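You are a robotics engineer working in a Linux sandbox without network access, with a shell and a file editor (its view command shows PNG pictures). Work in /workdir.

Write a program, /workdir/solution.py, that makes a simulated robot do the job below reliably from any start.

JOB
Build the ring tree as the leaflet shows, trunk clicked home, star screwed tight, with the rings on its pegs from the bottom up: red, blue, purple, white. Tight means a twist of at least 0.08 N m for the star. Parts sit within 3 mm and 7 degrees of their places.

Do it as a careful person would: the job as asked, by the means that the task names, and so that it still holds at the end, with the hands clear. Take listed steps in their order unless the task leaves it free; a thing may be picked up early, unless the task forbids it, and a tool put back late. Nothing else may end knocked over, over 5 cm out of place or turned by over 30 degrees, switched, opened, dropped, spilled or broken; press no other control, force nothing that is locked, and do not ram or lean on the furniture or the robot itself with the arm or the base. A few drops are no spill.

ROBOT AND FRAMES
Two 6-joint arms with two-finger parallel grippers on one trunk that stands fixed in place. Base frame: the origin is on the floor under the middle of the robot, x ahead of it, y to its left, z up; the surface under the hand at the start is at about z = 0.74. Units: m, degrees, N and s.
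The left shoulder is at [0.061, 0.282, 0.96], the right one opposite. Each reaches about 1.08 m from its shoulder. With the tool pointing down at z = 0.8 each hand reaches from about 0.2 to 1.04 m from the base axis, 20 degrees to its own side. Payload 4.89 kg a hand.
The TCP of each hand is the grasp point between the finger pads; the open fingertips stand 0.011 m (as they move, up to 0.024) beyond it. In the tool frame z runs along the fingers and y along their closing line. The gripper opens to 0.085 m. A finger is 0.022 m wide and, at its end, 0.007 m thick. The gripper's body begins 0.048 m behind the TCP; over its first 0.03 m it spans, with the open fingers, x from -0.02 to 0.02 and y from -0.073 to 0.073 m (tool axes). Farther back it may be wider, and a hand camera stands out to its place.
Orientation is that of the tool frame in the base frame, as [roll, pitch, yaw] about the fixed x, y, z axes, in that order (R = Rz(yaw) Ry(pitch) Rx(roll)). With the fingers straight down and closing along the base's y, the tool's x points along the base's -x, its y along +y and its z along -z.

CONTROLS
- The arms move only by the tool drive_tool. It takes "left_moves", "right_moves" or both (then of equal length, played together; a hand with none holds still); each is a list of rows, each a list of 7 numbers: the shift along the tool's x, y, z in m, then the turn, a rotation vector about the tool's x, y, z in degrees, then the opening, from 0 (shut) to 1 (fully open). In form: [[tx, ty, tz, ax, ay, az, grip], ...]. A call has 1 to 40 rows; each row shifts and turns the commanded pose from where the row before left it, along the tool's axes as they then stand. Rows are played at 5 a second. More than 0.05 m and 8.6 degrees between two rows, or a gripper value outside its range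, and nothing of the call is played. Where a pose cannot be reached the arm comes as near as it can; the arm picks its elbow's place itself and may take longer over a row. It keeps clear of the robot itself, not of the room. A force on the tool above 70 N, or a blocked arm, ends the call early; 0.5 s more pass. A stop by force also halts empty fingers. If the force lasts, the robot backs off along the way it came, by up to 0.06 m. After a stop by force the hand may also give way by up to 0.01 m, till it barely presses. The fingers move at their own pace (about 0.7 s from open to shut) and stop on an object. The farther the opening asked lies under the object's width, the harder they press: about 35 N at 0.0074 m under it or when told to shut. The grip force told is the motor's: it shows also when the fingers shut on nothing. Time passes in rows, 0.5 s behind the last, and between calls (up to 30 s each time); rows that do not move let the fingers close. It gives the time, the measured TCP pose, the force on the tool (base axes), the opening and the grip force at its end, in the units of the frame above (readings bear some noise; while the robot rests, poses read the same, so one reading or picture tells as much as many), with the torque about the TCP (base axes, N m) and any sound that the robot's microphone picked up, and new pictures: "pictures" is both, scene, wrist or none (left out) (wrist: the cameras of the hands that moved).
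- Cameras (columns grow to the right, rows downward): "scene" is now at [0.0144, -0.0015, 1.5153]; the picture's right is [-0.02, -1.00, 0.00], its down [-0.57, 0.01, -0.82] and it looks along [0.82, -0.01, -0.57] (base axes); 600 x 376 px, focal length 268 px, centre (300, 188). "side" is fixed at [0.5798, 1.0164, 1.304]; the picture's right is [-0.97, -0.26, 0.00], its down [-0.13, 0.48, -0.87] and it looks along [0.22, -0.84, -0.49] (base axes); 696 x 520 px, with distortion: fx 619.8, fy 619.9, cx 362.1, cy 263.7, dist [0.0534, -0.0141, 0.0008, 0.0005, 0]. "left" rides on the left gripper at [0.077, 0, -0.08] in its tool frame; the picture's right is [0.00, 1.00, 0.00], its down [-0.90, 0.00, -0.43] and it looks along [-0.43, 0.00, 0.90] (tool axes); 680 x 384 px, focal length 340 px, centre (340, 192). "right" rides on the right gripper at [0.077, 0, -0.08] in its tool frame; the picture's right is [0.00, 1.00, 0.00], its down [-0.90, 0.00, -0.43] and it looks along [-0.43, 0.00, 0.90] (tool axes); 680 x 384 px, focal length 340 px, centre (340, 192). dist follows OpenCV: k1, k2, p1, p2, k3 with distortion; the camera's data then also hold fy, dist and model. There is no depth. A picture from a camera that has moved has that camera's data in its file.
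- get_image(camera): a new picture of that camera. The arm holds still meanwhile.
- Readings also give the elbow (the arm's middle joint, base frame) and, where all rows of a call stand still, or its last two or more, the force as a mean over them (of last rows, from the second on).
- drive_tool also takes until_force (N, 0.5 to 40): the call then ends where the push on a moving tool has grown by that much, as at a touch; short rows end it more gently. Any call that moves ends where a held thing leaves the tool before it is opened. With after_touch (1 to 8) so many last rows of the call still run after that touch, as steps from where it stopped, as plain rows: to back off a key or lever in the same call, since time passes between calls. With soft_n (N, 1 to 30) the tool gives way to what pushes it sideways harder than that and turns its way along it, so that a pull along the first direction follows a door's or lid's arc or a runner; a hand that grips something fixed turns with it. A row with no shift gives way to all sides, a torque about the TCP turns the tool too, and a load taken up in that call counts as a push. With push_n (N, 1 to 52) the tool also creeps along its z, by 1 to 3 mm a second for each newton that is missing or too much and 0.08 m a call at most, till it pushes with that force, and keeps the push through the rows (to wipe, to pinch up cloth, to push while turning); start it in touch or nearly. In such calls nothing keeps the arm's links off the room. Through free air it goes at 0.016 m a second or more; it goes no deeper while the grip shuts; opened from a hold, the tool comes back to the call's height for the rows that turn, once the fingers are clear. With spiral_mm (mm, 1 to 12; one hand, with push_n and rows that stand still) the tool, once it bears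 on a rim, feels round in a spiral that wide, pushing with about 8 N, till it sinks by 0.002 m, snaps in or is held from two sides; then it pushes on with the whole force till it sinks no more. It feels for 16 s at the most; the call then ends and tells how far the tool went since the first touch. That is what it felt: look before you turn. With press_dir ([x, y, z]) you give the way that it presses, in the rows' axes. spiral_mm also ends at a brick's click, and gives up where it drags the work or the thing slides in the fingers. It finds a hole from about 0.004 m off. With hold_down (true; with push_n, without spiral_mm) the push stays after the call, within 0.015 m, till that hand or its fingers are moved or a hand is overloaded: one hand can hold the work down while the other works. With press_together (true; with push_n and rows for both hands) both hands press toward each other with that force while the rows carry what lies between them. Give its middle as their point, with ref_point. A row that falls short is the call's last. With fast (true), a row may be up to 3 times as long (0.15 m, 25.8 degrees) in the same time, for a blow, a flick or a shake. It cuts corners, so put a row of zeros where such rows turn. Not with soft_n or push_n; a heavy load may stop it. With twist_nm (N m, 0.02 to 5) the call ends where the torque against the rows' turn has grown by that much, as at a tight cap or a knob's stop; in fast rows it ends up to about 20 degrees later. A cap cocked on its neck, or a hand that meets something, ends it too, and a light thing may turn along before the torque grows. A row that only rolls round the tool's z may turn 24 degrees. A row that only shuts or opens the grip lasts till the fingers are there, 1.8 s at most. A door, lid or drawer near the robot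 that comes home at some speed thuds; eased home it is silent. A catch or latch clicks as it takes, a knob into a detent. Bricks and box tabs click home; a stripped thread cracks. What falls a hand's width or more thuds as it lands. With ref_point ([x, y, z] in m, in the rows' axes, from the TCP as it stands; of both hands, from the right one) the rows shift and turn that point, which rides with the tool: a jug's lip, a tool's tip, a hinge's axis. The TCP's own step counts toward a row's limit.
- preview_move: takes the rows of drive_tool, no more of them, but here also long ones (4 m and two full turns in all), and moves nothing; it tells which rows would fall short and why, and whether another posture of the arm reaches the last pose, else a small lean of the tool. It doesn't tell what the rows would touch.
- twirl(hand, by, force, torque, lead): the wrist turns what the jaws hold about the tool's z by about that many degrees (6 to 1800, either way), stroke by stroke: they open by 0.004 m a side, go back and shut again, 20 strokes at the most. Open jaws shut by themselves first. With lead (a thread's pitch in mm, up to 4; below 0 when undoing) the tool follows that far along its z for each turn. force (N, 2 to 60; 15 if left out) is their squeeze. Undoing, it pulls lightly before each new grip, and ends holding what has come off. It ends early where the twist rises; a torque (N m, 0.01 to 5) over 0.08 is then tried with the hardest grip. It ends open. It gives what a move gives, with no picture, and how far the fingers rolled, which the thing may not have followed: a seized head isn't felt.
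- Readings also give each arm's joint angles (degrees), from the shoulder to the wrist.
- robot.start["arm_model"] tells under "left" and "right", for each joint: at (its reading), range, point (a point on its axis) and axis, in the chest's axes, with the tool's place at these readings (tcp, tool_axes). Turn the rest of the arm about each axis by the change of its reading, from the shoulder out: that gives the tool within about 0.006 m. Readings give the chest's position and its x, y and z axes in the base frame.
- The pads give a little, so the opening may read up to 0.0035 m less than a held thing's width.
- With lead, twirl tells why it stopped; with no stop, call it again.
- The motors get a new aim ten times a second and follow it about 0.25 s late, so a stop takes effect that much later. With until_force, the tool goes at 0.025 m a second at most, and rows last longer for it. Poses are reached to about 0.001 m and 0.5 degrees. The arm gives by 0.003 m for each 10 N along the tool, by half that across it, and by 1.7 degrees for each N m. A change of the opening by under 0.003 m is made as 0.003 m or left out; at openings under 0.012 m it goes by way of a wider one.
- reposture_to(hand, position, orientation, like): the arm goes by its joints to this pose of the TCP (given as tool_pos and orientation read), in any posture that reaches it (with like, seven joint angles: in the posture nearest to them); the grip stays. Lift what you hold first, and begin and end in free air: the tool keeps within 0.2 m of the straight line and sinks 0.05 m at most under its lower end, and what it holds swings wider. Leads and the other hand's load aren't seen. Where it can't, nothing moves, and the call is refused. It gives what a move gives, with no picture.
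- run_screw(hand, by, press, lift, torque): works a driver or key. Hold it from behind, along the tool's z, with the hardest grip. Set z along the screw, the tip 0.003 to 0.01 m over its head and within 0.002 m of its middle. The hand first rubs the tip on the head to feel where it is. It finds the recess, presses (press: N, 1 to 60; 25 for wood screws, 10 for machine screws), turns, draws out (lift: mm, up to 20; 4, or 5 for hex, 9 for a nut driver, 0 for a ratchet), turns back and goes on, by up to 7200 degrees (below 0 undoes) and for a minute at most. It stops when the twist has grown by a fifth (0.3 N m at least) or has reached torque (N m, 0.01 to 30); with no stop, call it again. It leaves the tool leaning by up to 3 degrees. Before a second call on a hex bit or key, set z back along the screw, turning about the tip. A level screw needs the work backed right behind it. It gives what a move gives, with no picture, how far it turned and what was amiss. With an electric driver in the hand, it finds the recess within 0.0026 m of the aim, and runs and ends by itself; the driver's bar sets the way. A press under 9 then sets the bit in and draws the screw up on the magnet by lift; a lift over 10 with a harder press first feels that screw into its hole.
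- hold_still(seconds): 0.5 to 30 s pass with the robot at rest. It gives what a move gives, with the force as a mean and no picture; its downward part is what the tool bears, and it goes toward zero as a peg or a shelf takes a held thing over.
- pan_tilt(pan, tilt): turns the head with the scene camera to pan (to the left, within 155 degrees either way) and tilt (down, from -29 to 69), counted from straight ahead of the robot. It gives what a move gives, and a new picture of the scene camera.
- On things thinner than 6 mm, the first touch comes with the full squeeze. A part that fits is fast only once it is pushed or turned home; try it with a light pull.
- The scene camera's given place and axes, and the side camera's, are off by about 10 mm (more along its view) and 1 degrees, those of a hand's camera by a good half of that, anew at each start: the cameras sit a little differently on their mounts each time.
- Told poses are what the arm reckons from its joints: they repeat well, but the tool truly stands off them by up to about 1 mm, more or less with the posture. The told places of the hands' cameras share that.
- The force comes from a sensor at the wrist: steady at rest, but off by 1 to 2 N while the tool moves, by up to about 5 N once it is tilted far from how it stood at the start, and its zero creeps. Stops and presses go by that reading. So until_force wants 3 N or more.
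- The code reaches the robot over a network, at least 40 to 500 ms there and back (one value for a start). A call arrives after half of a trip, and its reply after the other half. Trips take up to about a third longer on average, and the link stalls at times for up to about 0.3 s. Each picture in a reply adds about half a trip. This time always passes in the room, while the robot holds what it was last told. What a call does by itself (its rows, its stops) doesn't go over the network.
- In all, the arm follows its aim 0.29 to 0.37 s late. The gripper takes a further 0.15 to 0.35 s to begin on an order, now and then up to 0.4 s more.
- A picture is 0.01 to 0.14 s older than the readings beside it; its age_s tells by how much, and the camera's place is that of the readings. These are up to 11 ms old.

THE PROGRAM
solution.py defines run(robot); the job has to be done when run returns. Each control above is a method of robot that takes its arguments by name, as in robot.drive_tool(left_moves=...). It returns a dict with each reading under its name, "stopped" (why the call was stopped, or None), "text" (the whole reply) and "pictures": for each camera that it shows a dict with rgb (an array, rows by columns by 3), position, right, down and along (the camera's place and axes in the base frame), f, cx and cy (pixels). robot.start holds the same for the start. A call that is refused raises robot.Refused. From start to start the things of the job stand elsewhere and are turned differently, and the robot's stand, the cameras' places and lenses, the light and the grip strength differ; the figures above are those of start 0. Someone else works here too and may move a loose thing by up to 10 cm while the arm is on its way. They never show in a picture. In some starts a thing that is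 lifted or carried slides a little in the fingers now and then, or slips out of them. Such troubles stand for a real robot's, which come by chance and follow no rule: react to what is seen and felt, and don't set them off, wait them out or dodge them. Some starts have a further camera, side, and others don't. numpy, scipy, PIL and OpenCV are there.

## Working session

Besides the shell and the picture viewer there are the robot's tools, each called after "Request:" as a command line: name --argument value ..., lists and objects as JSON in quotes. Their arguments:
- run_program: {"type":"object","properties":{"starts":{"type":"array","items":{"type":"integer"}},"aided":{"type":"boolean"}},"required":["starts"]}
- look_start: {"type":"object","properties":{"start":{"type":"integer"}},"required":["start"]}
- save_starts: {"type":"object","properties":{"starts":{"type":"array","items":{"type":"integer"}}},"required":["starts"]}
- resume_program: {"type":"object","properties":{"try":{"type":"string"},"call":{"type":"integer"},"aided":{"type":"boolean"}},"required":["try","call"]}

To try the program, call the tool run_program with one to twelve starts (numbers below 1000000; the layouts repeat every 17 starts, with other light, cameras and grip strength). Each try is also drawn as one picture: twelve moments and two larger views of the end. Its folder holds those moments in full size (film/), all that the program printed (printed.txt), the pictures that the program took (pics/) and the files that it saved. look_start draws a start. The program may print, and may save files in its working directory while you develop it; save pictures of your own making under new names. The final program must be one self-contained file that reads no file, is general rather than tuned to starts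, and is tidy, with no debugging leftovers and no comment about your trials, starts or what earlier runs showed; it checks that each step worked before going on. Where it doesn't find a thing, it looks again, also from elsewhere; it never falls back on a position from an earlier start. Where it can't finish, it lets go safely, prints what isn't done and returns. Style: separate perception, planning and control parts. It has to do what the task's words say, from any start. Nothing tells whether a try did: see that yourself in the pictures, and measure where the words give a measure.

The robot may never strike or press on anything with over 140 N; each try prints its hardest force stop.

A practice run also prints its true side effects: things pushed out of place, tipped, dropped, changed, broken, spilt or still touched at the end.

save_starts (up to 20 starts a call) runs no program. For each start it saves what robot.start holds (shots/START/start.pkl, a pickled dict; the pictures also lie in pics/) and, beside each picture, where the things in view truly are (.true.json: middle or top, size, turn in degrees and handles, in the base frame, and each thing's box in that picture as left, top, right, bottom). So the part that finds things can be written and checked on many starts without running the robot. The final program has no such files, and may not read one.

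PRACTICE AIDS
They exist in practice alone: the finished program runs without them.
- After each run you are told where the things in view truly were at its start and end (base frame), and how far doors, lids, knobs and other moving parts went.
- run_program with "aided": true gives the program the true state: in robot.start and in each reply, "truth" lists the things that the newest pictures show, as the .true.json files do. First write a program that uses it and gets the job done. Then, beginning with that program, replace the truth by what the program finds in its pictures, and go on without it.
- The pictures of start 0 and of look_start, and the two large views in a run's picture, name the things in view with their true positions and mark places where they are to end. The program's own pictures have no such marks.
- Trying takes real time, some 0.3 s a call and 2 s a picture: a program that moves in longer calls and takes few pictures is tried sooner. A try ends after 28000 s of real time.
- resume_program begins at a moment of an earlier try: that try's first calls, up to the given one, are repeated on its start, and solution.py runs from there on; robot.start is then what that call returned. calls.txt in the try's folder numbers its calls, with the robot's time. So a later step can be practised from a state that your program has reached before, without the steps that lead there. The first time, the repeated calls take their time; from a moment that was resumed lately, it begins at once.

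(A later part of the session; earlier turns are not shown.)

```bash
cd /workdir && cat src/p4_grasps.py
```

```text
# ---- grasps

@dataclass(eq=False)
class Grasp:
    """A way to hold a part; one that isn't final serves only to put it down on the table again."""
    pose: np.ndarray
    width: float
    cost: float
    opening: float
    final: bool = True


def pinch(width, bottom, top, tilt, roll=0, cost=0.0, frame=np.eye(4)):
    """A grasp on a frame's z axis between two heights, with the tool tilted toward its x."""
    tool, tip = aim(0, tilt, roll), fingertip(width)
    pad = apply(tool, [(x, 0, tip - back) for x in np.linspace(-PAD_HALF_WIDTH, PAD_HALF_WIDTH, 12)
                       for back in np.linspace(0, PAD_LENGTH, 20)])
    height = bottom - pad[:, 2].min()
    pose = frame @ shift(-pad[pad[:, 2] + height <= top, 0].mean(), 0, height) @ tool
    return Grasp(pose, width, cost + abs(tilt) / 60 + roll / 900, min(FULL_OPENING, width + 0.018))


def centred(tool, nominal):
    """The tool's pose in a part's frame, once the pads have drawn the part to their middle."""
    miss = inverse(nominal) @ tool
    return nominal @ shift(miss[0, 3], 0, miss[2, 3]) @ turn("y", math.degrees(math.asin(miss[0, 2])))


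def bough_grasps(kind):
    """Across the plate; by a peg, to draw a far bough nearer; and by its faces, if it has fallen on its side."""
    options = [pinch(0.03, 0.002, PLATE_HEIGHT, tilt, roll, offset / 0.07, shift(-offset))
               for offset in (0, 0.012, 0.025, 0.04, 0.055) if offset < BOUGH_LENGTHS[kind] / 2 - 0.02
               for tilt, roll in ((0, 0), (15, 0), (28, 0), (40, 0), (0, 180), (20, 180), (40, 180))]
    for grasp in options:
        from_lens = np.linalg.norm(apply(inverse(grasp.pose @ NOMINAL_MOUNT), shape_of(kind).skin), axis=1).min()
        grasp.cost += 0.8 * ramp(from_lens, 0.045, 0.02)
    options += [pinch(0.0164, 0.0115, 0.019, 40, roll, 4 + abs(swing) / 40, shift(x) @ turn("z", 90 + swing))
                for x in peg_offsets(kind) for swing in (0, -20, 20, -40, 40) for roll in (0, 180)]
    by_faces = [pinch(0.0115, 0.019, 0.03, tilt, roll, 1 + abs(x) / 0.03, shift(x, -0.015, 0.0058) @ turn("x", -90))
                for x in (0, -0.03, 0.03) if abs(x) < max(0.01, BOUGH_LENGTHS[kind] / 2 - 0.045)
                for tilt in (0, -25, 25) for roll in (0, 180)]
    return options + [replace(grasp, opening=0.023, final=False) for grasp in by_faces]


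def trunk_grasps():
    """Across the trunk, with the tool square to it or pointing toward its foot."""
    return [pinch(0.014, 0.002, 0.014, tilt, roll, abs(along - 0.09) / 0.1 - tilt / 36 + 1 - roll / 450,
                  inverse(lying("trunk")) @ shift(along - TRUNK_LENGTH / 2) @ turn("z", 180))
            for along in (0.09, 0.115, 0.14, 0.17, 0.195) for tilt in (0, 22, 45) for roll in (0, 180)]


def star_grasps():
    """By its sides or its faces, to turn it round or stand it up; by its faces from above, to screw it on."""
    sideways = [pinch(0.031, 0.002, 0.016, tilt, roll, 0.5, inverse(lying("star")) @ shift(-0.012) @ turn("z", 180))
                for tilt in (48, 38, 25, 0, -25, -45) for roll in (0, 180)]
    by_faces = [pinch(0.0088, 0.031, 0.06, tilt, roll) for tilt in (35, 50) for roll in (0, 180)]
    on_edge = [pinch(0.0088, 0.001, 0.02, tilt, roll, 1, shift(z=STAR_MIDDLE - 0.004) @ turn("y", -76))
               for tilt in (0, -25) for roll in (0, 180)]
    return ([pinch(0.0088, 0.031, 0.06, 0)] + [replace(grasp, opening=0.066, final=False) for grasp in sideways]
            + [replace(grasp, final=False) for grasp in by_faces + on_edge])


def wheel_grasps(kind):
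    """For a bead or ring that stands on its rim: across it, or by its faces."""
    radius, _, height = shape_of(kind).high
    frame = shift(-radius, 0, height / 2) @ turn("y", 90)
    options = [pinch(2 * radius, radius - 0.003, radius + 0.004, 0, roll, 1.5, frame) for roll in (0, 180)]
    options += [pinch(height, 2 * radius - 0.008, 2 * radius, tilt, roll, 2, frame @ turn("z", 90))
                for tilt in (0, 25) for roll in (0, 180)]
    return [replace(grasp, opening=grasp.width + 0.012, final=False) for grasp in options]


@cache
def grasps_of(kind):
    """The ways to hold a part, with the tool's pose in the part's frame; the easiest first."""
    if kind == "base":
        options = [pinch(0.048, 0.023, SOCKET_TOP, tilt, roll) for tilt in (0, 20, 35, 48) for roll in (0, 180)]
    elif kind == "bead":
        options = [pinch(0.032, 0.006, BEAD_HEIGHT, tilt, roll) for tilt in (0, 22, 40, 47, 60) for roll in (0, 180)]
        options += wheel_grasps(kind)
    elif kind == "ring":
        options = [pinch(0.0232, bottom, 0.0095, tilt, roll, cost) for bottom, cost in ((0.002, 0), (0.0042, 2))
                   for tilt in (0, 15, 28, 42, 55) for roll in (0, 180)] + wheel_grasps(kind)
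    else:
        options = {"trunk": trunk_grasps, "star": star_grasps}.get(kind, lambda: bough_grasps(kind))()
    skin = shape_of(kind).skin
    return sorted((grasp for grasp in options
                   if gap_to_hand(apply(inverse(grasp.pose), skin), grasp.opening, FINGER_BOXES) > 0.005),
                  key=lambda grasp: grasp.cost)


# ---- the leaflet's steps

HOVER, STAGING = 0.012, 0.05


@dataclass(eq=False)
class Seat:
    """Where a part is to go: onto a host, which it first meets at the height entry, or onto the table."""
    kind: str
    place: np.ndarray
    entry: float = 0.0
    host: Part = None

    @property
    def pose(self):
        return self.place if self.host is None else self.host.pose @ self.place

    @property
    def screws(self):
        return self.kind == "star" and self.host is not None

    @property
    def tips(self):
        """Whether the part is put down at a slant, from which it tips over onto its underside."""
        return toppled(self.kind, self.pose)

    @property
    def turns(self):
        return symmetries("ring" if self.screws else self.kind)

    @property
    def grasps(self):
        return [grasp for grasp in grasps_of(self.kind) if grasp.final or self.host is None]


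@dataclass(frozen=True)
class Step:
    """A part to go on the base, on the trunk at a level, or on a bough's peg (level 0 or 1)."""
    kind: str
    host: str
    level: int = 0
    colour: str = ""

    @property
    def name(self):
        return f"{self.colour} {self.kind}".strip()

    def __str__(self):
        return f"{self.name} on the {self.host}"

    def seat(self, tree):
        host = next(part for part in tree if part.kind == self.host)
        if self.kind == "trunk":
            return Seat(self.kind, shift(z=SOCKET_FLOOR), SOCKET_TOP - SOCKET_FLOOR, host)
        if self.kind == "ring":
            peg = shift(peg_offsets(self.host)[self.level], 0, PLATE_HEIGHT)
            return Seat(self.kind, peg, PEG_TOP - PLATE_HEIGHT, host)
        if self.kind == "star":
            return Seat(self.kind, shift(z=TRUNK_LENGTH + THREAD_LENGTH), STUD_LENGTH - THREAD_LENGTH, host)
        height = SOCKET_TOP - SOCKET_FLOOR + self.level * (BEAD_HEIGHT + PLATE_HEIGHT)
        height += BEAD_HEIGHT * (self.kind in BOUGH_LENGTHS)
        return Seat(self.kind, shift(z=height) @ turn("z", 90 * self.level), TRUNK_LENGTH + STUD_LENGTH - height, host)


def leaflet_steps():
    yield Step("trunk", "base")
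    for level, bough in enumerate(BOUGH_LENGTHS):
        yield Step("bead", "trunk", level)
        yield Step(bough, "trunk", level)
        yield from (Step("ring", bough, peg, RING_COLOURS[level]) for peg in range(len(peg_offsets(bough))))
    yield Step("star", "trunk")


STEPS = list(leaflet_steps())
KIT = Counter(["base", *(step.kind for step in STEPS)])


# ---- moving a part to a seat

@dataclass(eq=False)
class Plan:
    """A hand takes a part, turned by twin, from the approach pose on, and puts it on its seat, turned by turned."""
    part: Part
    seat: Seat
    cost: float
    side: str
    grasp: Grasp
    twin: np.ndarray
    approach: np.ndarray
    turned: np.ndarray


def crowding(gap):
    return 1.5 * float(ramp(gap, 0.008, TIGHT))


def best_option(options, rate):
    """The cheapest of (cost, option), once rate has added its cost to each; rate gives None for a bad one."""
    best = None
    for cost, option in sorted(options, key=lambda entry: entry[0]):
        if best and best[0] <= cost:
            break
        rated = rate(option)
        if rated and (best is None or cost + rated[0] < best[0]):
            best = (cost + rated[0], option, *rated[1:])
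    return best


def cheapest(plans):
    return min((plan for plan in plans if plan), key=lambda plan: plan.cost, default=None)


def plan_pick(space, part, grasp):
    """The best way to close this grasp on a part: (cost, its twin turn, the pose to approach from), or None."""
    options = []
    for twin in symmetries(part.kind, flipped=True):
        tool = part.pose @ twin @ grasp.pose
        joints = joints_for(space.side, tool) if tool[2, 2] < -0.3 and abs(tool[2, 1]) < 0.85 else None
        if joints is not None:
            options.append((strain(joints) + 3 * abs(tool[2, 1]), twin))

    def rate(twin):
        way = space.way_out(part.pose @ twin @ grasp.pose, grasp.opening)
        return way and (crowding(way[1]), way[0])

    return best_option(options, rate)


def plan_place(space, seat, grasp):
    """The best way to lower a part held with this grasp onto its seat: (cost, its turn there), or None."""
    options = []
    for turned in seat.turns:
        tool = seat.pose @ turned @ grasp.pose
        ends = [joints_for(space.side, raised(tool, height)) for height in (0, seat.entry + STAGING)]
        if tool[2, 2] < 0.05 and all(joints is not None for joints in ends):
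            options.append((max(map(strain, ends)), turned))

    def rate(turned):
        tool = seat.pose @ turned @ grasp.pose
        gap = space.gap_along(tool, raised(tool, seat.entry + STAGING), grasp.opening)
        return gap >= TIGHT and space.way_out(tool, grasp.opening) and (crowding(gap),)

    return best_option(options, rate)


def parked(side):
    return joints_for(side, shift(0.38, 0.40 if side == "left" else -0.34, 1.10) @ aim(0, 0))


@dataclass(eq=False)
class Scene:
    """The tree so far, the loose parts, the leaflet, the area that the parts were laid out on, and failed holds."""
    tree: list
    loose: list
    leaflet: np.ndarray
    area: ConvexHull
    failures: Counter = field(default_factory=Counter)

    def space(self, side, without=None, seat=None, other_joints=None):
        """The room for an arm, leaving out a part that it holds and what lies right under its seat."""
        points = np.concatenate([part.skin for part in self.tree + self.loose if part is not without] + [np.zeros((0, 3))])
        if seat is not None and seat.host is not None:
            local = apply(inverse(seat.pose), points)
            points = points[(local[:, 2] > 0.001) | (np.linalg.norm(local[:, :2], axis=1) > 0.035)]
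        return Space(side, points, self.leaflet, parked(other_side(side)) if other_joints is None else other_joints)

    def changed(self, part, pose):
        """This scene with a part moved, and the part as it then is."""
        moved = replace(part, pose=pose)
        tree, loose = ([moved if other is part else other for other in parts] for parts in (self.tree, self.loose))
        return replace(self, tree=tree, loose=loose), moved

    def after(self, step, part):
        """This scene once a step is done with that part."""
        return replace(self, tree=[*self.tree, Part(step.kind, step.seat(self.tree).pose)],
                       loose=[other for other in self.loose if other is not part])

    def has(self, step):
        """Whether the part of a step is on the tree."""
        return any(part.kind == step.host for part in self.tree) and any(
            part.kind == step.kind and distance(part.pose, step.seat(self.tree).pose) < 0.015 for part in self.tree)

    def wanted(self):
        """How many parts of each kind aren't on the tree yet."""
        return KIT - Counter(part.kind for part in self.tree)

    def missing(self):
        """How many of those have to be found."""
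        return self.wanted() - Counter(part.kind for part in self.loose)

    def name_rings(self):
        colours = Counter(RING_COLOURS * 2) - Counter(part.colour for part in self.tree)
        name_colours([part for part in self.loose if part.kind == "ring"], list(colours.elements()))

    def parts_for(self, step):
        """The loose parts that would do for a step, nearest to the tree first."""
        return sorted((part for part in self.loose if (part.kind, part.colour) == (step.kind, step.colour)),
                      key=lambda part: distance(part.pose, self.tree[0].pose))

    def holds(self, grasps):
        """Each grasp with each hand, as (cost, (side, grasp)); it costs more the oftener it has failed."""
        return [(grasp.cost + 0.15 * self.failures[side, grasp] ** 3, (side, grasp)) for grasp in grasps for side in SIDES]

    def picker(self, part):
        space = cache(lambda side: self.space(side, part))
        return cache(lambda side, grasp: plan_pick(space(side), part, grasp))

    def placer(self, part, seat):
        space = cache(lambda side: self.space(side, part, seat))
        return cache(lambda side, grasp: plan_place(space(side), seat, grasp))

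    def direct(self, part, seat, pick=None, place=None):
        """The best plan that takes a part to its seat in one go, or None."""
        pick, place = pick or self.picker(part), place or self.placer(part, seat)

        def rate(hold):
            return pick(*hold) and place(*hold) and (pick(*hold)[0] + place(*hold)[0],)

        best = best_option(self.holds(seat.grasps), rate)
        return best and Plan(part, seat, best[0], *best[1], *pick(*best[1])[1:], place(*best[1])[1])

    def spots(self, footprint):
        """The points of a grid at which a footprint lies within the area."""
        low, high, edges = self.area.min_bound, self.area.max_bound, self.area.equations
        spots = np.mgrid[low[0]:high[0]:0.015, low[1]:high[1]:0.015].reshape(2, -1).T
        return spots[((spots[:, None] + footprint) @ edges[:, :2].T + edges[:, 2]).max(axis=(1, 2)) < 0.005]

    def free_places(self, part, rest, tree):
        """Poses in which a part would rest on a free spot of the table, clear of that tree too; the handiest first."""
        others = cKDTree(np.concatenate([other.skin[:, :2] for other in tree + self.tree + self.loose if other is not part]))
        options = []
        for yaw in range(0, 360 // len(symmetries(part.kind)) if lean(rest) < 1 else 360, 30):
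            footprint = thinned(apply(turn("z", yaw) @ rest, part.shape.skin) * (1, 1, 0), 0.015)[:, :2]
            spots = self.spots(footprint)
            gaps = np.minimum(others.query(spots[:, None] + footprint, distance_upper_bound=0.05)[0].min(axis=1), 0.05)
            costs = (np.abs(spots[:, 0] - 0.7) + 0.3 * np.linalg.norm(spots - part.middle[:2], axis=1) - 4 * gaps
                     + 0.2 * ramp(np.linalg.norm(spots - tree[0].middle[:2], axis=1), 0.25, 0.1))
            options += [(costs[k], yaw, spots[k]) for k in np.flatnonzero(gaps > 0.022)]
        tried = []
        for _, yaw, spot in sorted(options, key=lambda option: option[0]):
            if all(yaw != other_yaw or np.linalg.norm(spot - other) > 0.05 for other_yaw, other in tried):
                tried.append((yaw, spot))
                yield on_table(*spot, yaw) @ rest

    def relay(self, part, seat, later=None, stages=1):
        """The best plan that puts a part down where it can be taken on to its seat in the later scene; or None."""
        later = later or self
        pick, place, plans = self.picker(part), later.placer(part, seat), []
        if not (any(pick(*hold) for _, hold in self.holds(grasps_of(part.kind)))
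                and any(place(*hold) for _, hold in self.holds(seat.grasps))):
            return None
        rest = laid(part.kind, part.pose) if stages > 1 else np.eye(4) if seat.screws else lying(part.kind)
        for pose in itertools.islice(self.free_places(part, rest, later.tree), 80):
            plan = self.direct(part, Seat(part.kind, pose), pick)
            scene, moved = later.changed(part, pose)
            onward = plan and (scene.direct(moved, seat, place=place) if stages == 1 else scene.relay(moved, seat))
            if onward:
                plans.append(replace(plan, cost=plan.cost + onward.cost + 1))
            if len(plans) * stages >= 5:
                break
        return cheapest(plans)

    def shifted(self, part, rest):
        """A plan that puts a part, resting that way, on some free spot; or None."""
        pick = self.picker(part)
        plans = (self.direct(part, Seat(part.kind, pose), pick)
                 for pose in itertools.islice(self.free_places(part, rest, self.tree), 80))
        return cheapest(itertools.islice(filter(None, plans), 4))

    def untangling(self, part):
        """A plan that rights a part or takes one of its neighbours away; or None."""
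        index = cKDTree(part.skin)
        gaps = {other: index.query(other.skin)[0].min() for other in self.loose}
        for other in sorted((other for other in gaps if gaps[other] < 0.05), key=gaps.get):
            if toppled(other.kind, other.pose):
                slanted = (raised(laid(other.kind, turn("x", slant)), 0.003) for slant in (40, 45, 52))
                plan = next(filter(None, (self.shifted(other, rest) for rest in slanted)), None)
            else:
                plan = other is not part and self.shifted(other, lying(other.kind))
            if plan:
                return plan
        return None

    def plan(self, step):
        """The next move toward a step: one that does it, or one that lays its part ready; or None."""
        seat, parts = step.seat(self.tree), self.parts_for(step)
        plans = [self.direct(part, seat) for part in parts]
        easy = [plan for plan in plans if plan and plan.cost < cheapest(plans).cost + 0.8]
        if easy and easy[0].cost < 3.5:
            return easy[0]
        return (cheapest([*plans, *(self.relay(part, seat) for part in parts[:2])])
                or cheapest(self.relay(part, seat, stages=2) for part in parts[:1] if not toppled(part.kind, part.pose))
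                or cheapest(self.untangling(part) for part in parts[:2]))

    # ---- looking ahead

    def in_the_way(self, site):
        """The loose parts that lie where the base would stand."""
        return [part for part in self.loose if np.linalg.norm(part.skin[:, :2] - site[:2, 3], axis=1).min() < 0.083]

    def within_reach(self, part):
        pick = self.picker(part)
        return any(pick(*hold) and pick(*hold)[0] < 1.5 for _, hold in self.holds(grasps_of(part.kind)))

    def timely_move(self, site):
        """A plan for a part that the tree, growing on that site, would put out of reach; or None."""
        scene, covered = self.changed(self.tree[0], site)[0], self.in_the_way(site)
        for step in STEPS:
            parts = scene.parts_for(step)
            part = next((part for part in parts if part not in covered and scene.within_reach(part)), None)
            if parts and not part:
                part, seat = parts[0], step.seat(scene.tree)
                plan = self.relay(part, seat, scene) or self.relay(part, seat, scene, stages=2)
                if plan:
                    return plan
            scene = scene.after(step, part)
        return None

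    def hardship(self, site):
        """How awkward the seats of a tree on that site would be to reach; infinite if one can't be."""
        covered = self.in_the_way(site)
        scenes = [replace(self, tree=[Part("base", site)], loose=[part for part in self.loose if part not in covered])]
        for step in STEPS[:-1]:
            scenes.append(scenes[-1].after(step, next(iter(scenes[-1].parts_for(step)), None)))
        total = 0.0
        for step, scene in zip(STEPS[::-1], scenes[::-1]):
            seat = step.seat(scene.tree)
            place = scene.placer(next(iter(scene.parts_for(step)), None), seat)
            best = best_option(self.holds(seat.grasps), lambda hold: place(*hold))
            if best is None:
                return math.inf
            total += best[0]
        return total

    def site(self):
        """The base's pose for building, its x along the longest bough: where it is, or else near by; or None."""
        base = self.tree[0].pose
        sites = [shift(*(spot - base[:2, 3])) @ base for spot in self.spots(0.07 * circle(12))]
        sites = [site for site in sites if any(
            joints_for(side, raised(site, 0.415) @ aim(bearing(site[:3, 3] - arm_origin(side)) - bearing(site[:3, 0]), 0))
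            is not None for side in SIDES)]
        sites.sort(key=lambda site: distance(site, base) + 0.08 * len(self.in_the_way(site)))
        for site in [base, *sites[:40:2]]:
            hardship, site = min(((self.hardship(option), option) for option in (site, site @ turn("z", 90))),
                                 key=lambda entry: entry[0])
            if hardship < math.inf:
                return site
        return None
```

```bash
cd /workdir && cat src/p5_control.py src/p7_job.py
```

```text
# ======================================================================================
# 4. Control
# ======================================================================================

class Trouble(Exception):
    """A step didn't work out."""


class Hand:
    """Moves one arm, and keeps track of where it was told to be."""

    MOST_ROWS = 40

    def __init__(self, robot, side):
        self.robot, self.side = robot, side
        self.reply = robot.start
        self.mount = NOMINAL_MOUNT
        self.reading_error = np.zeros(3)
        self.pose = self.measured_pose
        self.opening = self.width
        self.sounds = []

    @property
    def measured_pose(self):
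        rotation = Rotation.from_euler("xyz", self.reply[self.side + "_orientation"], degrees=True)
        return make_pose(self.reply[self.side + "_tool_pos"] - self.reading_error, rotation.as_matrix())

    @property
    def height(self):
        return self.measured_pose[2, 3]

    @property
    def width(self):
        return self.reply[self.side + "_width"]

    @property
    def force(self):
        return np.array(self.reply[self.side + "_ft_force"])

    @property
    def torque(self):
        return np.array(self.reply[self.side + "_ft_torque"])

    @property
    def joints(self):
        return np.delete(self.reply[self.side + "_joint angles"], 2)

    def play(self, poses, **options):
        """Drives the tool through the poses, one to a row; tells why it was stopped, if it was."""
        for first in range(0, len(poses), self.MOST_ROWS):
            rows, pose = [], self.pose
            for following in poses[first:first + self.MOST_ROWS]:
                step, pose = inverse(pose) @ following, following
                swing = Rotation.from_matrix(step[:3, :3]).as_rotvec(degrees=True)
                rows.append([*map(float, step[:3, 3]), *map(float, swing), min(1.0, self.opening / FULL_OPENING)])
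            try:
                self.reply = self.robot.drive_tool(**{self.side + "_moves": rows}, **options)
            except self.robot.Refused as refusal:
                raise Trouble(f"a move of the {self.side} hand was refused: {refusal}") from refusal
            stopped, self.pose = self.reply["stopped"], pose
            self.sounds += str(self.reply.get("heard") or "").replace(",", " ").split()
            if distance(pose, self.measured_pose) > 0.025 and "push_n" not in options:
                stopped = stopped or "the arm fell short"
            if stopped or "push_n" in options or "soft_n" in options:
                self.pose = self.measured_pose
            if stopped:
                return stopped
        return None

    @staticmethod
    def _eased(pose_at, stride):
        """Poses along a curve that start and end gently, with no row longer than the stride."""
        for count in itertools.count(3):
            poses = [pose_at(share * share * (3 - 2 * share)) for share in np.linspace(0, 1, count + 1)]
            if all(distance(a, b) < stride and angle_between(a, b) < 8 for a, b in zip(poses, poses[1:])):
                return poses[1:]

    def _sweep(self, poses):
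        stopped = self.play(poses + poses[-1:])
        if stopped:
            raise Trouble(f"a move of the {self.side} hand was stopped: {stopped}")
        if distance(self.pose, self.measured_pose) > 0.002:
            self.pose = self.measured_pose

    def travel(self, postures, stride):
        """Passes through the postures in free air."""
        poses = []
        for a, b in zip(postures, postures[1:]):
            poses += self._eased(lambda share: arm_at(self.side, a + share * (b - a))[0], stride)
        self._sweep(poses)

    def slide(self, goal, stride=0.02):
        """Goes in a straight line through free air."""
        self._sweep(self._eased(lambda share: between(self.pose, goal, share), stride))

    def feel(self, goal, force, crawl=0.0, stride=0.01, **options):
        """Goes in a straight line, the last stretch at a crawl; tells whether it met that much force."""
        length = max(distance(self.pose, goal), angle_between(self.pose, goal) / 400, 1e-4)
        crawl = min(crawl, length)
        marks = np.r_[np.linspace(0, length - crawl, 1 + math.ceil((length - crawl) / stride))[1:],
                      np.linspace(length - crawl, length, 1 + math.ceil(crawl / 0.0012))[1:]]
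        return bool(self.play([between(self.pose, goal, mark / length) for mark in marks], until_force=force, **options))

    def press(self, force, seconds, **options):
        """Pushes straight down with that force."""
        down = [float(value) for value in -self.pose[2, :3]]
        self.play([self.pose] * round(5 * seconds), push_n=force, press_dir=down, **options)

    def spin(self, centre, degrees, stride, **options):
        """Turns the tool clockwise round a vertical axis; tells why it was stopped, if it was."""
        angles = np.linspace(0, degrees, 1 + math.ceil(abs(degrees) / stride))[1:]
        return self.play([shift(*centre) @ turn("z", -angle) @ shift(*-centre) @ self.pose for angle in angles], **options)

    def roll_to(self, angle):
        """How far the tool, pointing down, turns clockwise till the wrist stands that far past its middle."""
        return angle + SIDES[self.side] * self.joints[5]

    def grip(self, opening):
        self.opening = max(0.0, opening)
        self.play([self.pose] * 2)

    def look(self):
        """Takes a picture. The camera's place tells the tool's pose more steadily than the readings do."""
        view = View(self.robot.get_image(camera=self.side)["pictures"][self.side], self.width, self.mount)
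        self.reading_error = self.reply[self.side + "_tool_pos"] - view.tool[:3, 3]
        self.pose = view.tool
        return view


# ======================================================================================
# 6. The job
# ======================================================================================

class Job:
    """Works through the leaflet, and gets back on track after trouble."""

    MOST_TRIES = 18

    def __init__(self, robot):
        self.bench = Bench(robot)
        self.scene = self.bench.scene
        self.done = set()

    def build(self):
        self.bench.first_survey()
        self.persist(self.prepare)
        for _ in range(3):
            for step in STEPS:
                if step not in self.done:
                    self.persist(self.advance, step)
                    self.done.add(step)
                    self.scene.failures.clear()
            self.persist(self.inspect)
            if len(self.done) == len(STEPS):
                return
        raise Trouble("parts don't stay on the tree")

    def persist(self, action, *arguments):
        """Repeats an action till it tells that it is done, and looks things over anew after each trouble."""
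        unsure, reason = False, "it took too many moves"
        for _ in range(self.MOST_TRIES):
            try:
                if unsure:
                    self.bench.free_hands()
                    self.bench.survey()
                unsure = False
                if action(*arguments):
                    return
            except Trouble as trouble:
                unsure, reason = not isinstance(trouble, Moved), str(trouble)
        raise Trouble(reason)

    def prepare(self):
        """Makes one move toward having the base and all parts where the hands can work; tells when they are."""
        base, site = self.scene.tree[0], self.scene.site()
        if site is None:
            raise Trouble("there is no place to build the tree")
        plan = self.scene.timely_move(site)
        if plan is None and distance(site, base.pose) < 0.001:
            base.pose = site
            return True
        plan = plan or self.scene.direct(base, Seat("base", site))
        if plan is None:
            raise Trouble("the base can't be brought within reach")
        self.bench.carry_out(plan)
        return False

    def advance(self, step):
        """Makes one move toward a step; tells when it is done."""
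        if not self.scene.has(step):
            plan = self.scene.plan(step)
            if plan is None:
                self.bench.doubted = self.scene.parts_for(step)
                raise Trouble(f"no {step.name} was found within reach")
            self.bench.carry_out(plan)
            if plan.seat.host is None:
                return False
        if step.kind == "trunk":
            self.bench.click_trunk()
        if step.kind == "star":
            self.bench.tighten_star()
        return True

    def inspect(self):
        """Looks whether the rings and the star are still on the tree, and takes back the steps of any that aren't."""
        bench, tree = self.bench, self.scene.tree
        views = list(bench.views_round(tree[1].middle, 0.34))
        if views:
            bench.look_at_tree(views)
        lost = [part for part in tree if part.kind in ("ring", "star") and not bench.view_showing(part, views)]
        if lost:
            self.scene.tree = [part for part in tree if part not in lost]
            self.done = {step for step in self.done if self.scene.has(step)}
            bench.survey()
        return True


def run(robot):
    job = Job(robot)
    try:
        job.build()
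        print("The ring tree is built, its trunk clicked home and its star tight.")
    except Trouble as trouble:
        print(f"Stopped because {trouble}. Not done:", "; ".join(str(step) for step in STEPS if step not in job.done))
    finally:
        job.bench.withdraw()
```

```bash
cd /workdir && cat src/p6_bench.py
```

```text
# ======================================================================================
# 5. Skills: looking, picking, placing, pressing and screwing
# ======================================================================================

SURVEY = {"left": [(0.66, 0.5, 30), (0.89, 0.5, 42), (0.89, 0.24, 42), (0.66, 0.24, 30)],
          "right": [(0.66, 0.02, 30), (0.89, 0.02, 42), (0.89, -0.24, 42), (0.66, -0.24, 30)]}
TABLE_BOX = (0.44, -0.5, TABLE_Z + 0.002), (1.16, 0.8, TABLE_Z + 0.08)
TOUCH = 6.0
PRESENT = 0.33
TIGHT_TWIST, MOST_STROKES = 0.24, 20


class Moved(Trouble):
    """A part was found, but not as the plan had it."""


@dataclass
class Load:
    """A part in a hand, how it is held by now, and where it is bound."""
    hand: Hand
    part: Part
    grasp: Grasp
    seat: Seat

    @property
    def pose(self):
        return self.hand.pose @ inverse(self.grasp.pose)

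    @property
    def points(self):
        return apply(inverse(self.grasp.pose), thinned(self.part.shape.skin, 0.006))

    @property
    def held(self):
        return self.grasp.width - 0.005 < self.hand.width < self.grasp.width + 0.003


class Bench:
    """The two hands, what is known of the parts, and the moves that keep that knowledge fresh."""

    def __init__(self, robot):
        self.hands = {side: Hand(robot, side) for side in SIDES}
        self.scene = Scene([], [], on_table(1.2, 0), None)
        self.load = None
        self.doubted = []
        self.swings = itertools.cycle((0, 30, -30))

    def things(self, *without):
        carried = [self.load.part] if self.load else []
        parts = [part for part in self.scene.tree + self.scene.loose if part not in (*without, *carried)]
        return as_things([*parts, Part("leaflet", self.scene.leaflet @ turn("y", LEAFLET_LEAN))])

    def space(self, hand, seat=None):
        return self.scene.space(hand.side, self.load and self.load.part, seat, self.hands[other_side(hand.side)].joints)

    # ---- getting about

    def go(self, hand, goal, space=None):
        """Takes a hand through free air to a pose."""
        start, end = joints_for(hand.side, hand.pose, 3 * LEEWAY), joints_for(hand.side, goal, LEEWAY)
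        points = self.load.points if self.load and self.load.hand is hand else None
        path = end is not None and (space or self.space(hand)).route(
            hand.joints if start is None else start, end, max(hand.opening, hand.width), points)
        if not path:
            raise Trouble(f"no free way for the {hand.side} hand")
        hand.travel(path, 0.045 if points is None else 0.035)

    def park(self, hand):
        if np.abs(hand.joints - parked(hand.side)).max() > 3:
            self.go(hand, arm_at(hand.side, parked(hand.side))[0])

    def use(self, side):
        """The hand on that side, once the other is out of its way."""
        self.park(self.hands[other_side(side)])
        return self.hands[side]

    def view_of(self, side, target, reach, slants, azimuths, headroom=0.05):
        """A picture of a place, with open fingers unless they hold something; None if that hand can't get one."""
        hand = self.use(side)
        space = self.space(hand)
        space.floor += headroom
        tools = viewpoints(space, hand.mount, target, reach, slants, azimuths, self.load and self.load.points)
        if not tools:
            return None
        if not self.load and space.gap(hand.joints, FULL_OPENING) > TIGHT:
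            hand.opening = FULL_OPENING
        self.go(hand, tools[0], space)
        return self.look_at_load() if self.load else hand.look()

    def views_round(self, target, reach, side=None):
        """Up to three pictures of a place from different directions, by that hand or else the nearer one first."""
        def views(side):
            for swing in (0, 50, -50):
                facing = bearing(target - arm_origin(side)) + swing
                yield self.view_of(side, target, reach, [45, 35, 55, 25], [facing, facing - 15, facing + 15])

        side = side or ("left" if target[1] > 0 else "right")
        return itertools.islice(filter(None, itertools.chain(views(side), views(other_side(side)))), 3)

    # ---- looking the table over

    def overview(self, side, swing):
        views = [self.view_of(side, (x, y, TABLE_Z), 0.37, [slant, slant + 10, slant - 10],
                              [swing, swing - 30, swing + 30] if self.scene.tree else [swing], 0.09)
                 for x, y, slant in SURVEY[side]]
        return [view for view in views if view]

    def calibrate(self, side, views):
        """Finds the camera's place on a hand, from the views so far and from two close ones of the base."""
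        hand, base = self.hands[side], self.scene.tree[0]
        facing = bearing(base.middle - arm_origin(side))
        for slants, swings in (([25, 35, 50, 60], (-30, -15)), ([55, 45], (30, 15))):
            view = self.view_of(side, base.middle, 0.24, slants, [facing + swing for swing in swings])
            views += [view] if view else []
        seen = [(view, found[0].pose) for view in views for found in [sightings(view, ["base"])] if found]
        if seen:
            hand.mount, _ = calibrate_on_base(*zip(*seen))
        for view in views:
            view.mount = hand.mount

    def first_survey(self):
        """Finds the base, the leaflet and the parts, and calibrates the hands' cameras on the way."""
        scene, views = self.scene, {side: [] for side in SIDES}
        for swing in itertools.islice(self.swings, 3):
            for side in SIDES:
                views[side] += self.overview(side, swing)
                self.hands[side].mount = calibrate_on_fingers(views[side])
            self.take_stock(views["left"] + views["right"])
            leaflet = find_leaflet(views["left"] + views["right"], scene.loose) if scene.loose else None
            if scene.tree and leaflet is not None:
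                break
        if not (scene.tree and scene.loose):
            raise Trouble("the kit isn't in sight")
        behind = max(part.skin[:, 0].max() for part in scene.tree + scene.loose) + 0.03
        scene.leaflet = on_table(behind, scene.tree[0].middle[1]) if leaflet is None else leaflet
        for side in ("right", "left"):
            self.calibrate(side, views[side])
        self.take_stock(views["left"] + views["right"])
        if scene.missing():
            self.survey()
        scene.area = ConvexHull(np.concatenate([part.skin[:, :2] for part in scene.tree + scene.loose]))

    def take_stock(self, views):
        parts = find_parts(views, KIT, self.things(*self.scene.tree, *self.scene.loose))
        self.scene.tree = [part for part in parts if part.kind == "base"]
        self.scene.loose = [part for part in parts if part.kind != "base"]
        self.read_colours(views)

    def read_colours(self, views):
        for ring in (part for part in self.scene.loose if part.kind == "ring"):
            votes = sum(band_votes(view, ring.pose, self.things(ring)) for view in views)
            ring.colour_votes = ring.colour_votes / 4 + votes
        self.scene.name_rings()

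    def survey(self):
        """Looks the table over again, twice if a part stays missing, and finds the tree and the loose parts anew."""
        scene, views = self.scene, []
        for swing in itertools.islice(self.swings, 2):
            views += self.overview("left", swing) + self.overview("right", swing)
            self.move_tree(find_tree(views, scene.tree))
            scene.loose = [part for part in scene.loose if part not in self.doubted]
            checked = [confirm(views, replace(part, score=1.0), self.things(part)) for part in scene.loose]
            scene.loose = [part for part in checked if part.score > GOOD_SCORE]
            self.hunt(views, *TABLE_BOX)
            if scene.missing():
                foot = scene.tree[0].pose[:3, 3]
                views += self.views_round(foot + 0.1 * UP, 0.32)
                self.hunt(views, foot - (0.14, 0.14, 0), foot + (0.14, 0.14, 0.28))
            scene.loose += find_parts(views, scene.missing(), self.things(), scene.tree + scene.loose)
            self.read_colours(views)
            if not scene.missing():
                break

    def hunt(self, views, low, high):
        """Finds missing parts where the views show something unknown within a box, and adds close views of each."""
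        for paint in LOOKALIKES:
            dead_ends = []
            while len(dead_ends) < 2 and (kinds := [kind for kind in self.scene.missing() if paint_of(kind) == paint]):
                things = self.things()
                clouds = [cloud for cloud in stray_clouds(views, paint, things, low, high)
                          if all(np.linalg.norm(cloud.mean(axis=0) - spot) > 0.03 for spot in dead_ends)]
                if not clouds:
                    break
                close = list(self.views_round(clouds[0].mean(axis=0), 0.26))
                views += close
                part = close and identify(views, close, kinds, clouds[0], things)
                if part and not any(np.linalg.norm(part.middle - other.middle) < 0.008
                                    for other in self.scene.tree + self.scene.loose):
                    self.scene.loose.append(part)
                else:
                    dead_ends.append(clouds[0].mean(axis=0))

    def move_tree(self, fit):
        if fit.score < 0.8 * PRESENT:
            raise Trouble("the tree isn't where it was")
        change = fit.pose @ inverse(self.scene.tree[0].pose)
        for part in self.scene.tree:
            part.pose = change @ part.pose

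    def look_at_tree(self, views, host=None):
        """Corrects the tree's pose, and that of a bough within its play; tells whether the views show enough for it."""
        fit = follow_tree(views, self.scene.tree, self.things(*self.scene.tree))
        if fit.edges >= 30:
            self.move_tree(fit)
        if host and host.kind in BOUGH_LENGTHS:
            host.pose = follow_bough(views, host, self.things(host)).pose
        return fit.edges >= 30

    def view_showing(self, part, views, side=None):
        """A view that bears out a part's pose: one of those given, or else a new one from near by; or None."""
        for view in itertools.chain(views, self.views_round(part.middle, 0.22, side)):
            if presence(view, part.kind, part.pose, self.things(part)) > PRESENT:
                return view
        return None

    # ---- picking up

    def pick(self, plan):
        hand, part, grasp = self.use(plan.side), plan.part, plan.grasp
        hand.opening = grasp.opening
        self.go(hand, plan.approach)
        self.look_before_grasp(hand.look(), part)
        above, goal = hand.pose, part.pose @ plan.twin @ grasp.pose
        try:
            if all(hand.feel(goal, TOUCH, 0.004) and distance(hand.pose, goal) > 0.002 for _ in range(2)):
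                raise Trouble(f"something is in the way to the {part.name}")
            if presence(hand.look(), part.kind, part.pose, self.things(part)) < 0.6 * GOOD_SCORE:
                raise Trouble(f"the {part.name} isn't between the fingers")
            held_at = centred(inverse(part.pose @ plan.twin) @ hand.pose, grasp.pose)
            load = Load(hand, part, replace(grasp, pose=held_at), plan.seat)
            hand.grip(grasp.width - 0.01)
            if not load.held:
                hand.grip(grasp.opening)
                raise Trouble(f"the fingers missed the {part.name}")
            self.load = load
        finally:
            hand.slide(above)

    def look_before_grasp(self, view, part):
        others, name = self.things(part), part.name
        fit = locate(view, part.kind, part.pose, 0.008, (0,), others)
        if fit.score < PRESENT:
            raise Trouble(f"the {name} isn't where it was")
        strayed = np.linalg.norm(apply(fit.pose, part.shape.skin) - part.skin, axis=1).max()
        part.pose = fit.pose
        if part.kind == "ring":
            part.colour_votes = part.colour_votes + 3 * band_votes(view, part.pose, others)
            self.scene.name_rings()
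        if strayed > 0.006 or part.name != name:
            raise Moved(f"the {name} has moved")

    # ---- putting down

    def look_at_load(self):
        """Takes a picture and finds the held part in it."""
        load = self.load
        view = load.hand.look()
        if not load.held:
            raise Trouble(f"the {load.part.name} slipped out")
        fit = follow_load(view, load.part.kind, load.pose, self.things())
        if fit.good:
            load.grasp = replace(load.grasp, pose=inverse(fit.pose) @ view.tool)
        view.carried = [(load.part.shape, load.pose)]
        return view

    def line_up(self, seat, turned):
        """Brings the held part right over its seat."""
        load, hand = self.load, self.load.hand

        def over_seat(height):
            return raised(seat.pose @ turned @ load.grasp.pose, height)

        if seat.kind == "trunk" and seat.host:
            facing = bearing(over_seat(0)[:3, 2])
            view = self.view_of(hand.side, seat.host.middle, 0.26, [45, 35, 55], [facing, facing - 25, facing + 25], 0)
            if view:
                self.look_at_tree([view])
        self.go(hand, over_seat(seat.entry + STAGING))
        views = []
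        for _ in range(6):
            views.append(self.look_at_load())
            if seat.host and not self.look_at_tree(views[:1] + views[1:][-1:], seat.host) and len(views) == 1:
                self.look_past_load(over_seat(seat.entry + STAGING))
            goal = over_seat(seat.entry + HOVER)
            if self.space(hand, seat).gap_along(over_seat(0), goal, load.grasp.opening, LEEWAY, 0.001) < 0.001:
                raise Trouble(f"the {load.part.name} can't be put down the way it is held")
            miss = distance(load.pose, goal @ inverse(load.grasp.pose))
            if miss < (0.0009 if seat.host else 0.003) and angle_between(hand.pose, goal) < (0.8 if seat.host else 2):
                return
            hand.slide(goal, 0.012)
        raise Trouble(f"the {load.part.name} won't line up")

    def look_past_load(self, staging):
        """Looks at the tree from both sides of a pose from which the held part hides it."""
        hand, views = self.load.hand, []
        for aside in (staging @ shift(y=0.055), staging @ shift(y=-0.055)):
            if self.space(hand).gap_at(aside, hand.width, self.load.points) >= ROOMY:
                self.go(hand, aside)
                views.append(self.look_at_load())
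        if views:
            self.look_at_tree(views)
        self.go(hand, staging)

    def lower(self, seat, turned):
        """Lowers the held part onto its seat, giving way sideways and feeling for the way in; tells if it got there."""
        load, hand = self.load, self.load.hand
        floor, stalls = (seat.pose @ turned @ load.grasp.pose)[2, 3], 0
        yielding = {"soft_n": 2} if seat.host else {}
        push = 6 if np.linalg.norm(load.grasp.pose[:2, 3]) > 0.035 else 9
        for _ in range(16):
            before = hand.height - floor
            if stalls == 0:
                crawl = before > seat.entry - 0.012 or before < 0.02
                depth = min(before + 0.001 if crawl else before - 0.005, 0.034 if crawl else 0.09)
                hand.feel(raised(hand.pose, -depth), TOUCH, stride=0.0012 if crawl else 0.0024, **yielding)
            else:
                hand.press(push, 2, **yielding if stalls == 1 else {"spiral_mm": 4})
            left = hand.height - floor
            if not load.held:
                raise Trouble(f"the {load.part.name} slipped out")
            stalls = 0 if before - left > 0.002 else stalls + 1
            seated = stalls > bool(seat.host) and left < 0.007 and not seat.screws
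            if left < 0.0028 or seated:
                return True
            if stalls > 2 * bool(seat.host):
                break
        return False

    def lift_off(self, seat, turned):
        """Draws the held part back up, gently, till it is clear of its seat."""
        hand = self.load.hand
        clear = (seat.pose @ turned @ self.load.grasp.pose)[2, 3] + seat.entry + HOVER
        for _ in range(6):
            if hand.height < clear:
                hand.feel(raised(hand.pose, min(0.09, clear + 0.003 - hand.height)), 10, stride=0.0024, soft_n=2)

    def release(self):
        """Opens the fingers and draws the hand back. The part counts as on the tree once it is seen on its seat."""
        load, self.load = self.load, None
        part, hand, seat = load.part, load.hand, load.seat
        part.pose = min((seat.pose @ turned for turned in seat.turns), key=lambda pose: angle_between(pose, load.pose))
        hand.grip(load.grasp.opening)
        self.back_off(hand)
        if seat.host:
            view = self.view_showing(part, [hand.look()], hand.side)
            if not view:
                raise Trouble(f"the {part.name} isn't on its seat")
            self.scene.loose.remove(part)
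            self.scene.tree.append(part)
            part.pose = part.pose if seat.screws else seat.pose
            self.look_at_tree([view], part)

    def back_off(self, hand):
        way = self.space(hand).way_out(hand.pose, hand.opening, LEEWAY, least=0.0005)
        hand.slide(way[0] if way else raised(hand.pose, 0.07))

    def put(self, seat, turned):
        """Puts the held part on a seat."""
        self.load.seat = seat
        for _ in range(2):
            self.line_up(seat, turned)
            if self.lower(seat, turned):
                if seat.screws:
                    self.screw_stroke(self.load.hand, self.load.pose[:3, 3])
                return self.release()
            self.lift_off(seat, turned)
        raise Trouble(f"the {self.load.part.name} won't go down")

    def carry_out(self, plan):
        """Moves a part; till that has worked, its pose is doubted and the hold counts as failed."""
        hold, self.doubted = (plan.side, plan.grasp), [plan.part]
        self.scene.failures[hold] += 1
        self.pick(plan)
        self.put(plan.seat, plan.turned)
        self.scene.failures[hold] -= 1
        if plan.seat.tips:
            self.survey()
        self.doubted = []

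    # ---- after trouble

    def free_hands(self):
        """Brings both hands into free air, with nothing in them."""
        load = self.load
        if load and not load.held:
            if load.seat.host and np.linalg.norm((load.pose - load.seat.pose)[:2, 3]) < 0.03:
                with suppress(Trouble):
                    self.release()
            else:
                self.load = None
                load.hand.grip(load.grasp.opening)
        for hand in self.hands.values():
            if self.space(hand).gap(hand.joints, hand.opening) < ROOMY:
                self.back_off(hand)
        if self.load:
            self.set_aside()

    def set_aside(self):
        """Puts the held part on a free spot of the table."""
        load, scene = self.load, self.scene
        self.look_at_load()
        space = self.space(load.hand)
        kind = load.part.kind
        for height, rest in itertools.product((0, 0.006), (lying(kind), laid(kind, load.pose))):
            for pose in itertools.islice(scene.free_places(load.part, rest, scene.tree), 80):
                seat = Seat(kind, raised(pose, height))
                placing = plan_place(space, seat, load.grasp)
                if placing:
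                    return self.put(seat, placing[1])
        raise Trouble(f"there is no place to put the {load.part.name} down")

    def withdraw(self):
        """Lets go of anything held, where need be on whatever lies under it, and takes both hands clear."""
        with suppress(Trouble):
            self.free_hands()
        with suppress(Trouble):
            if self.load:
                load, self.load = self.load, None
                load.hand.feel(raised(load.hand.pose, TABLE_Z - apply(load.hand.pose, load.points)[:, 2].min()), TOUCH)
                load.hand.grip(load.grasp.opening)
                self.back_off(load.hand)
        for hand in self.hands.values():
            with suppress(Trouble):
                self.park(hand)

    # ---- the trunk and the star

    def hover_over_trunk(self, tools, opening):
        """Takes the hand that gets there best to over one of the poses, given in the trunk's frame."""
        trunk, options = self.scene.tree[1], []
        for side, tool in itertools.product(SIDES, tools):
            joints = joints_for(side, raised(trunk.pose @ tool, 0.03), LEEWAY)
            if joints is not None and self.scene.space(side).gap(joints, opening) > TIGHT:
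                options.append((strain(joints), side, tool))
        if not options:
            raise Trouble("the top of the trunk is out of reach")
        _, side, tool = min(options, key=lambda option: option[0])
        hand = self.use(side)
        hand.opening = opening
        self.go(hand, raised(trunk.pose @ tool, 0.03))
        self.look_at_tree([hand.look()])
        return hand, trunk.pose @ tool

    def click_trunk(self):
        """Presses the trunk down with shut fingers, harder and harder, till it snaps into the socket."""
        if any("snap" in hand.sounds for hand in self.hands.values()):
            return
        top = shift(z=TRUNK_LENGTH + STUD_LENGTH + fingertip(0))
        hand, tool = self.hover_over_trunk([top @ aim(yaw, 0) for yaw in range(0, 360, 15)], 0.0)
        hand.slide(raised(tool, 0.01))
        if hand.feel(raised(tool, -0.004), 4, 0.014):
            for force in (20, 30, 40, 48, 52):
                if "snap" not in hand.sounds:
                    hand.press(force, 2)
        hand.slide(raised(tool, 0.03))
        if "snap" not in hand.sounds:
            raise Trouble("the trunk didn't click")

    @staticmethod
    def screw_stroke(hand, centre):
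        """Turns the held star clockwise by up to half a turn; tells whether it has come tight."""
        idle = hand.torque[2]
        if hand.roll_to(90) < 5 or not hand.spin(centre, hand.roll_to(90), 5, push_n=4, twist_nm=0.1):
            return False
        for _ in range(20):
            hand.spin(centre, 1.5, 1)
            if hand.torque[2] - idle > TIGHT_TWIST:
                return True
        return False

    def tighten_star(self):
        """Screws the star down, half a turn at a time, till the twist shows that it is tight."""
        trunk, star = self.scene.tree[1], next(part for part in self.scene.tree if part.kind == "star")
        grasp, opening = STEPS[-1].seat(self.scene.tree).grasps[0], 0.07
        hand, tool = self.hover_over_trunk(
            [inverse(trunk.pose) @ star.pose @ twin @ grasp.pose for twin in symmetries("star")], opening)
        centre = tool[:3, 3]
        try:
            for _ in range(MOST_STROKES):
                hand.slide(tool, 0.008)
                hand.grip(0)
                if abs(hand.width - grasp.width) > 0.003:
                    raise Trouble("the fingers missed the star")
                tight = self.screw_stroke(hand, centre)
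                star.pose = make_pose(star.pose[:3, 3], (hand.pose @ inverse(grasp.pose))[:3, :3])
                if tight:
                    star.pose[:3, 3] = apply(trunk.pose, (0, 0, TRUNK_LENGTH + 0.001))
                    return
                hand.grip(opening)
                hand.pose = hand.measured_pose
                hand.spin(centre, -180, 23)
                tool = shift(*centre) @ aim(bearing(-hand.pose[:3, 0]), 0)
            raise Trouble("the star won't come tight")
        finally:
            hand.grip(opening)
            self.back_off(hand)
```

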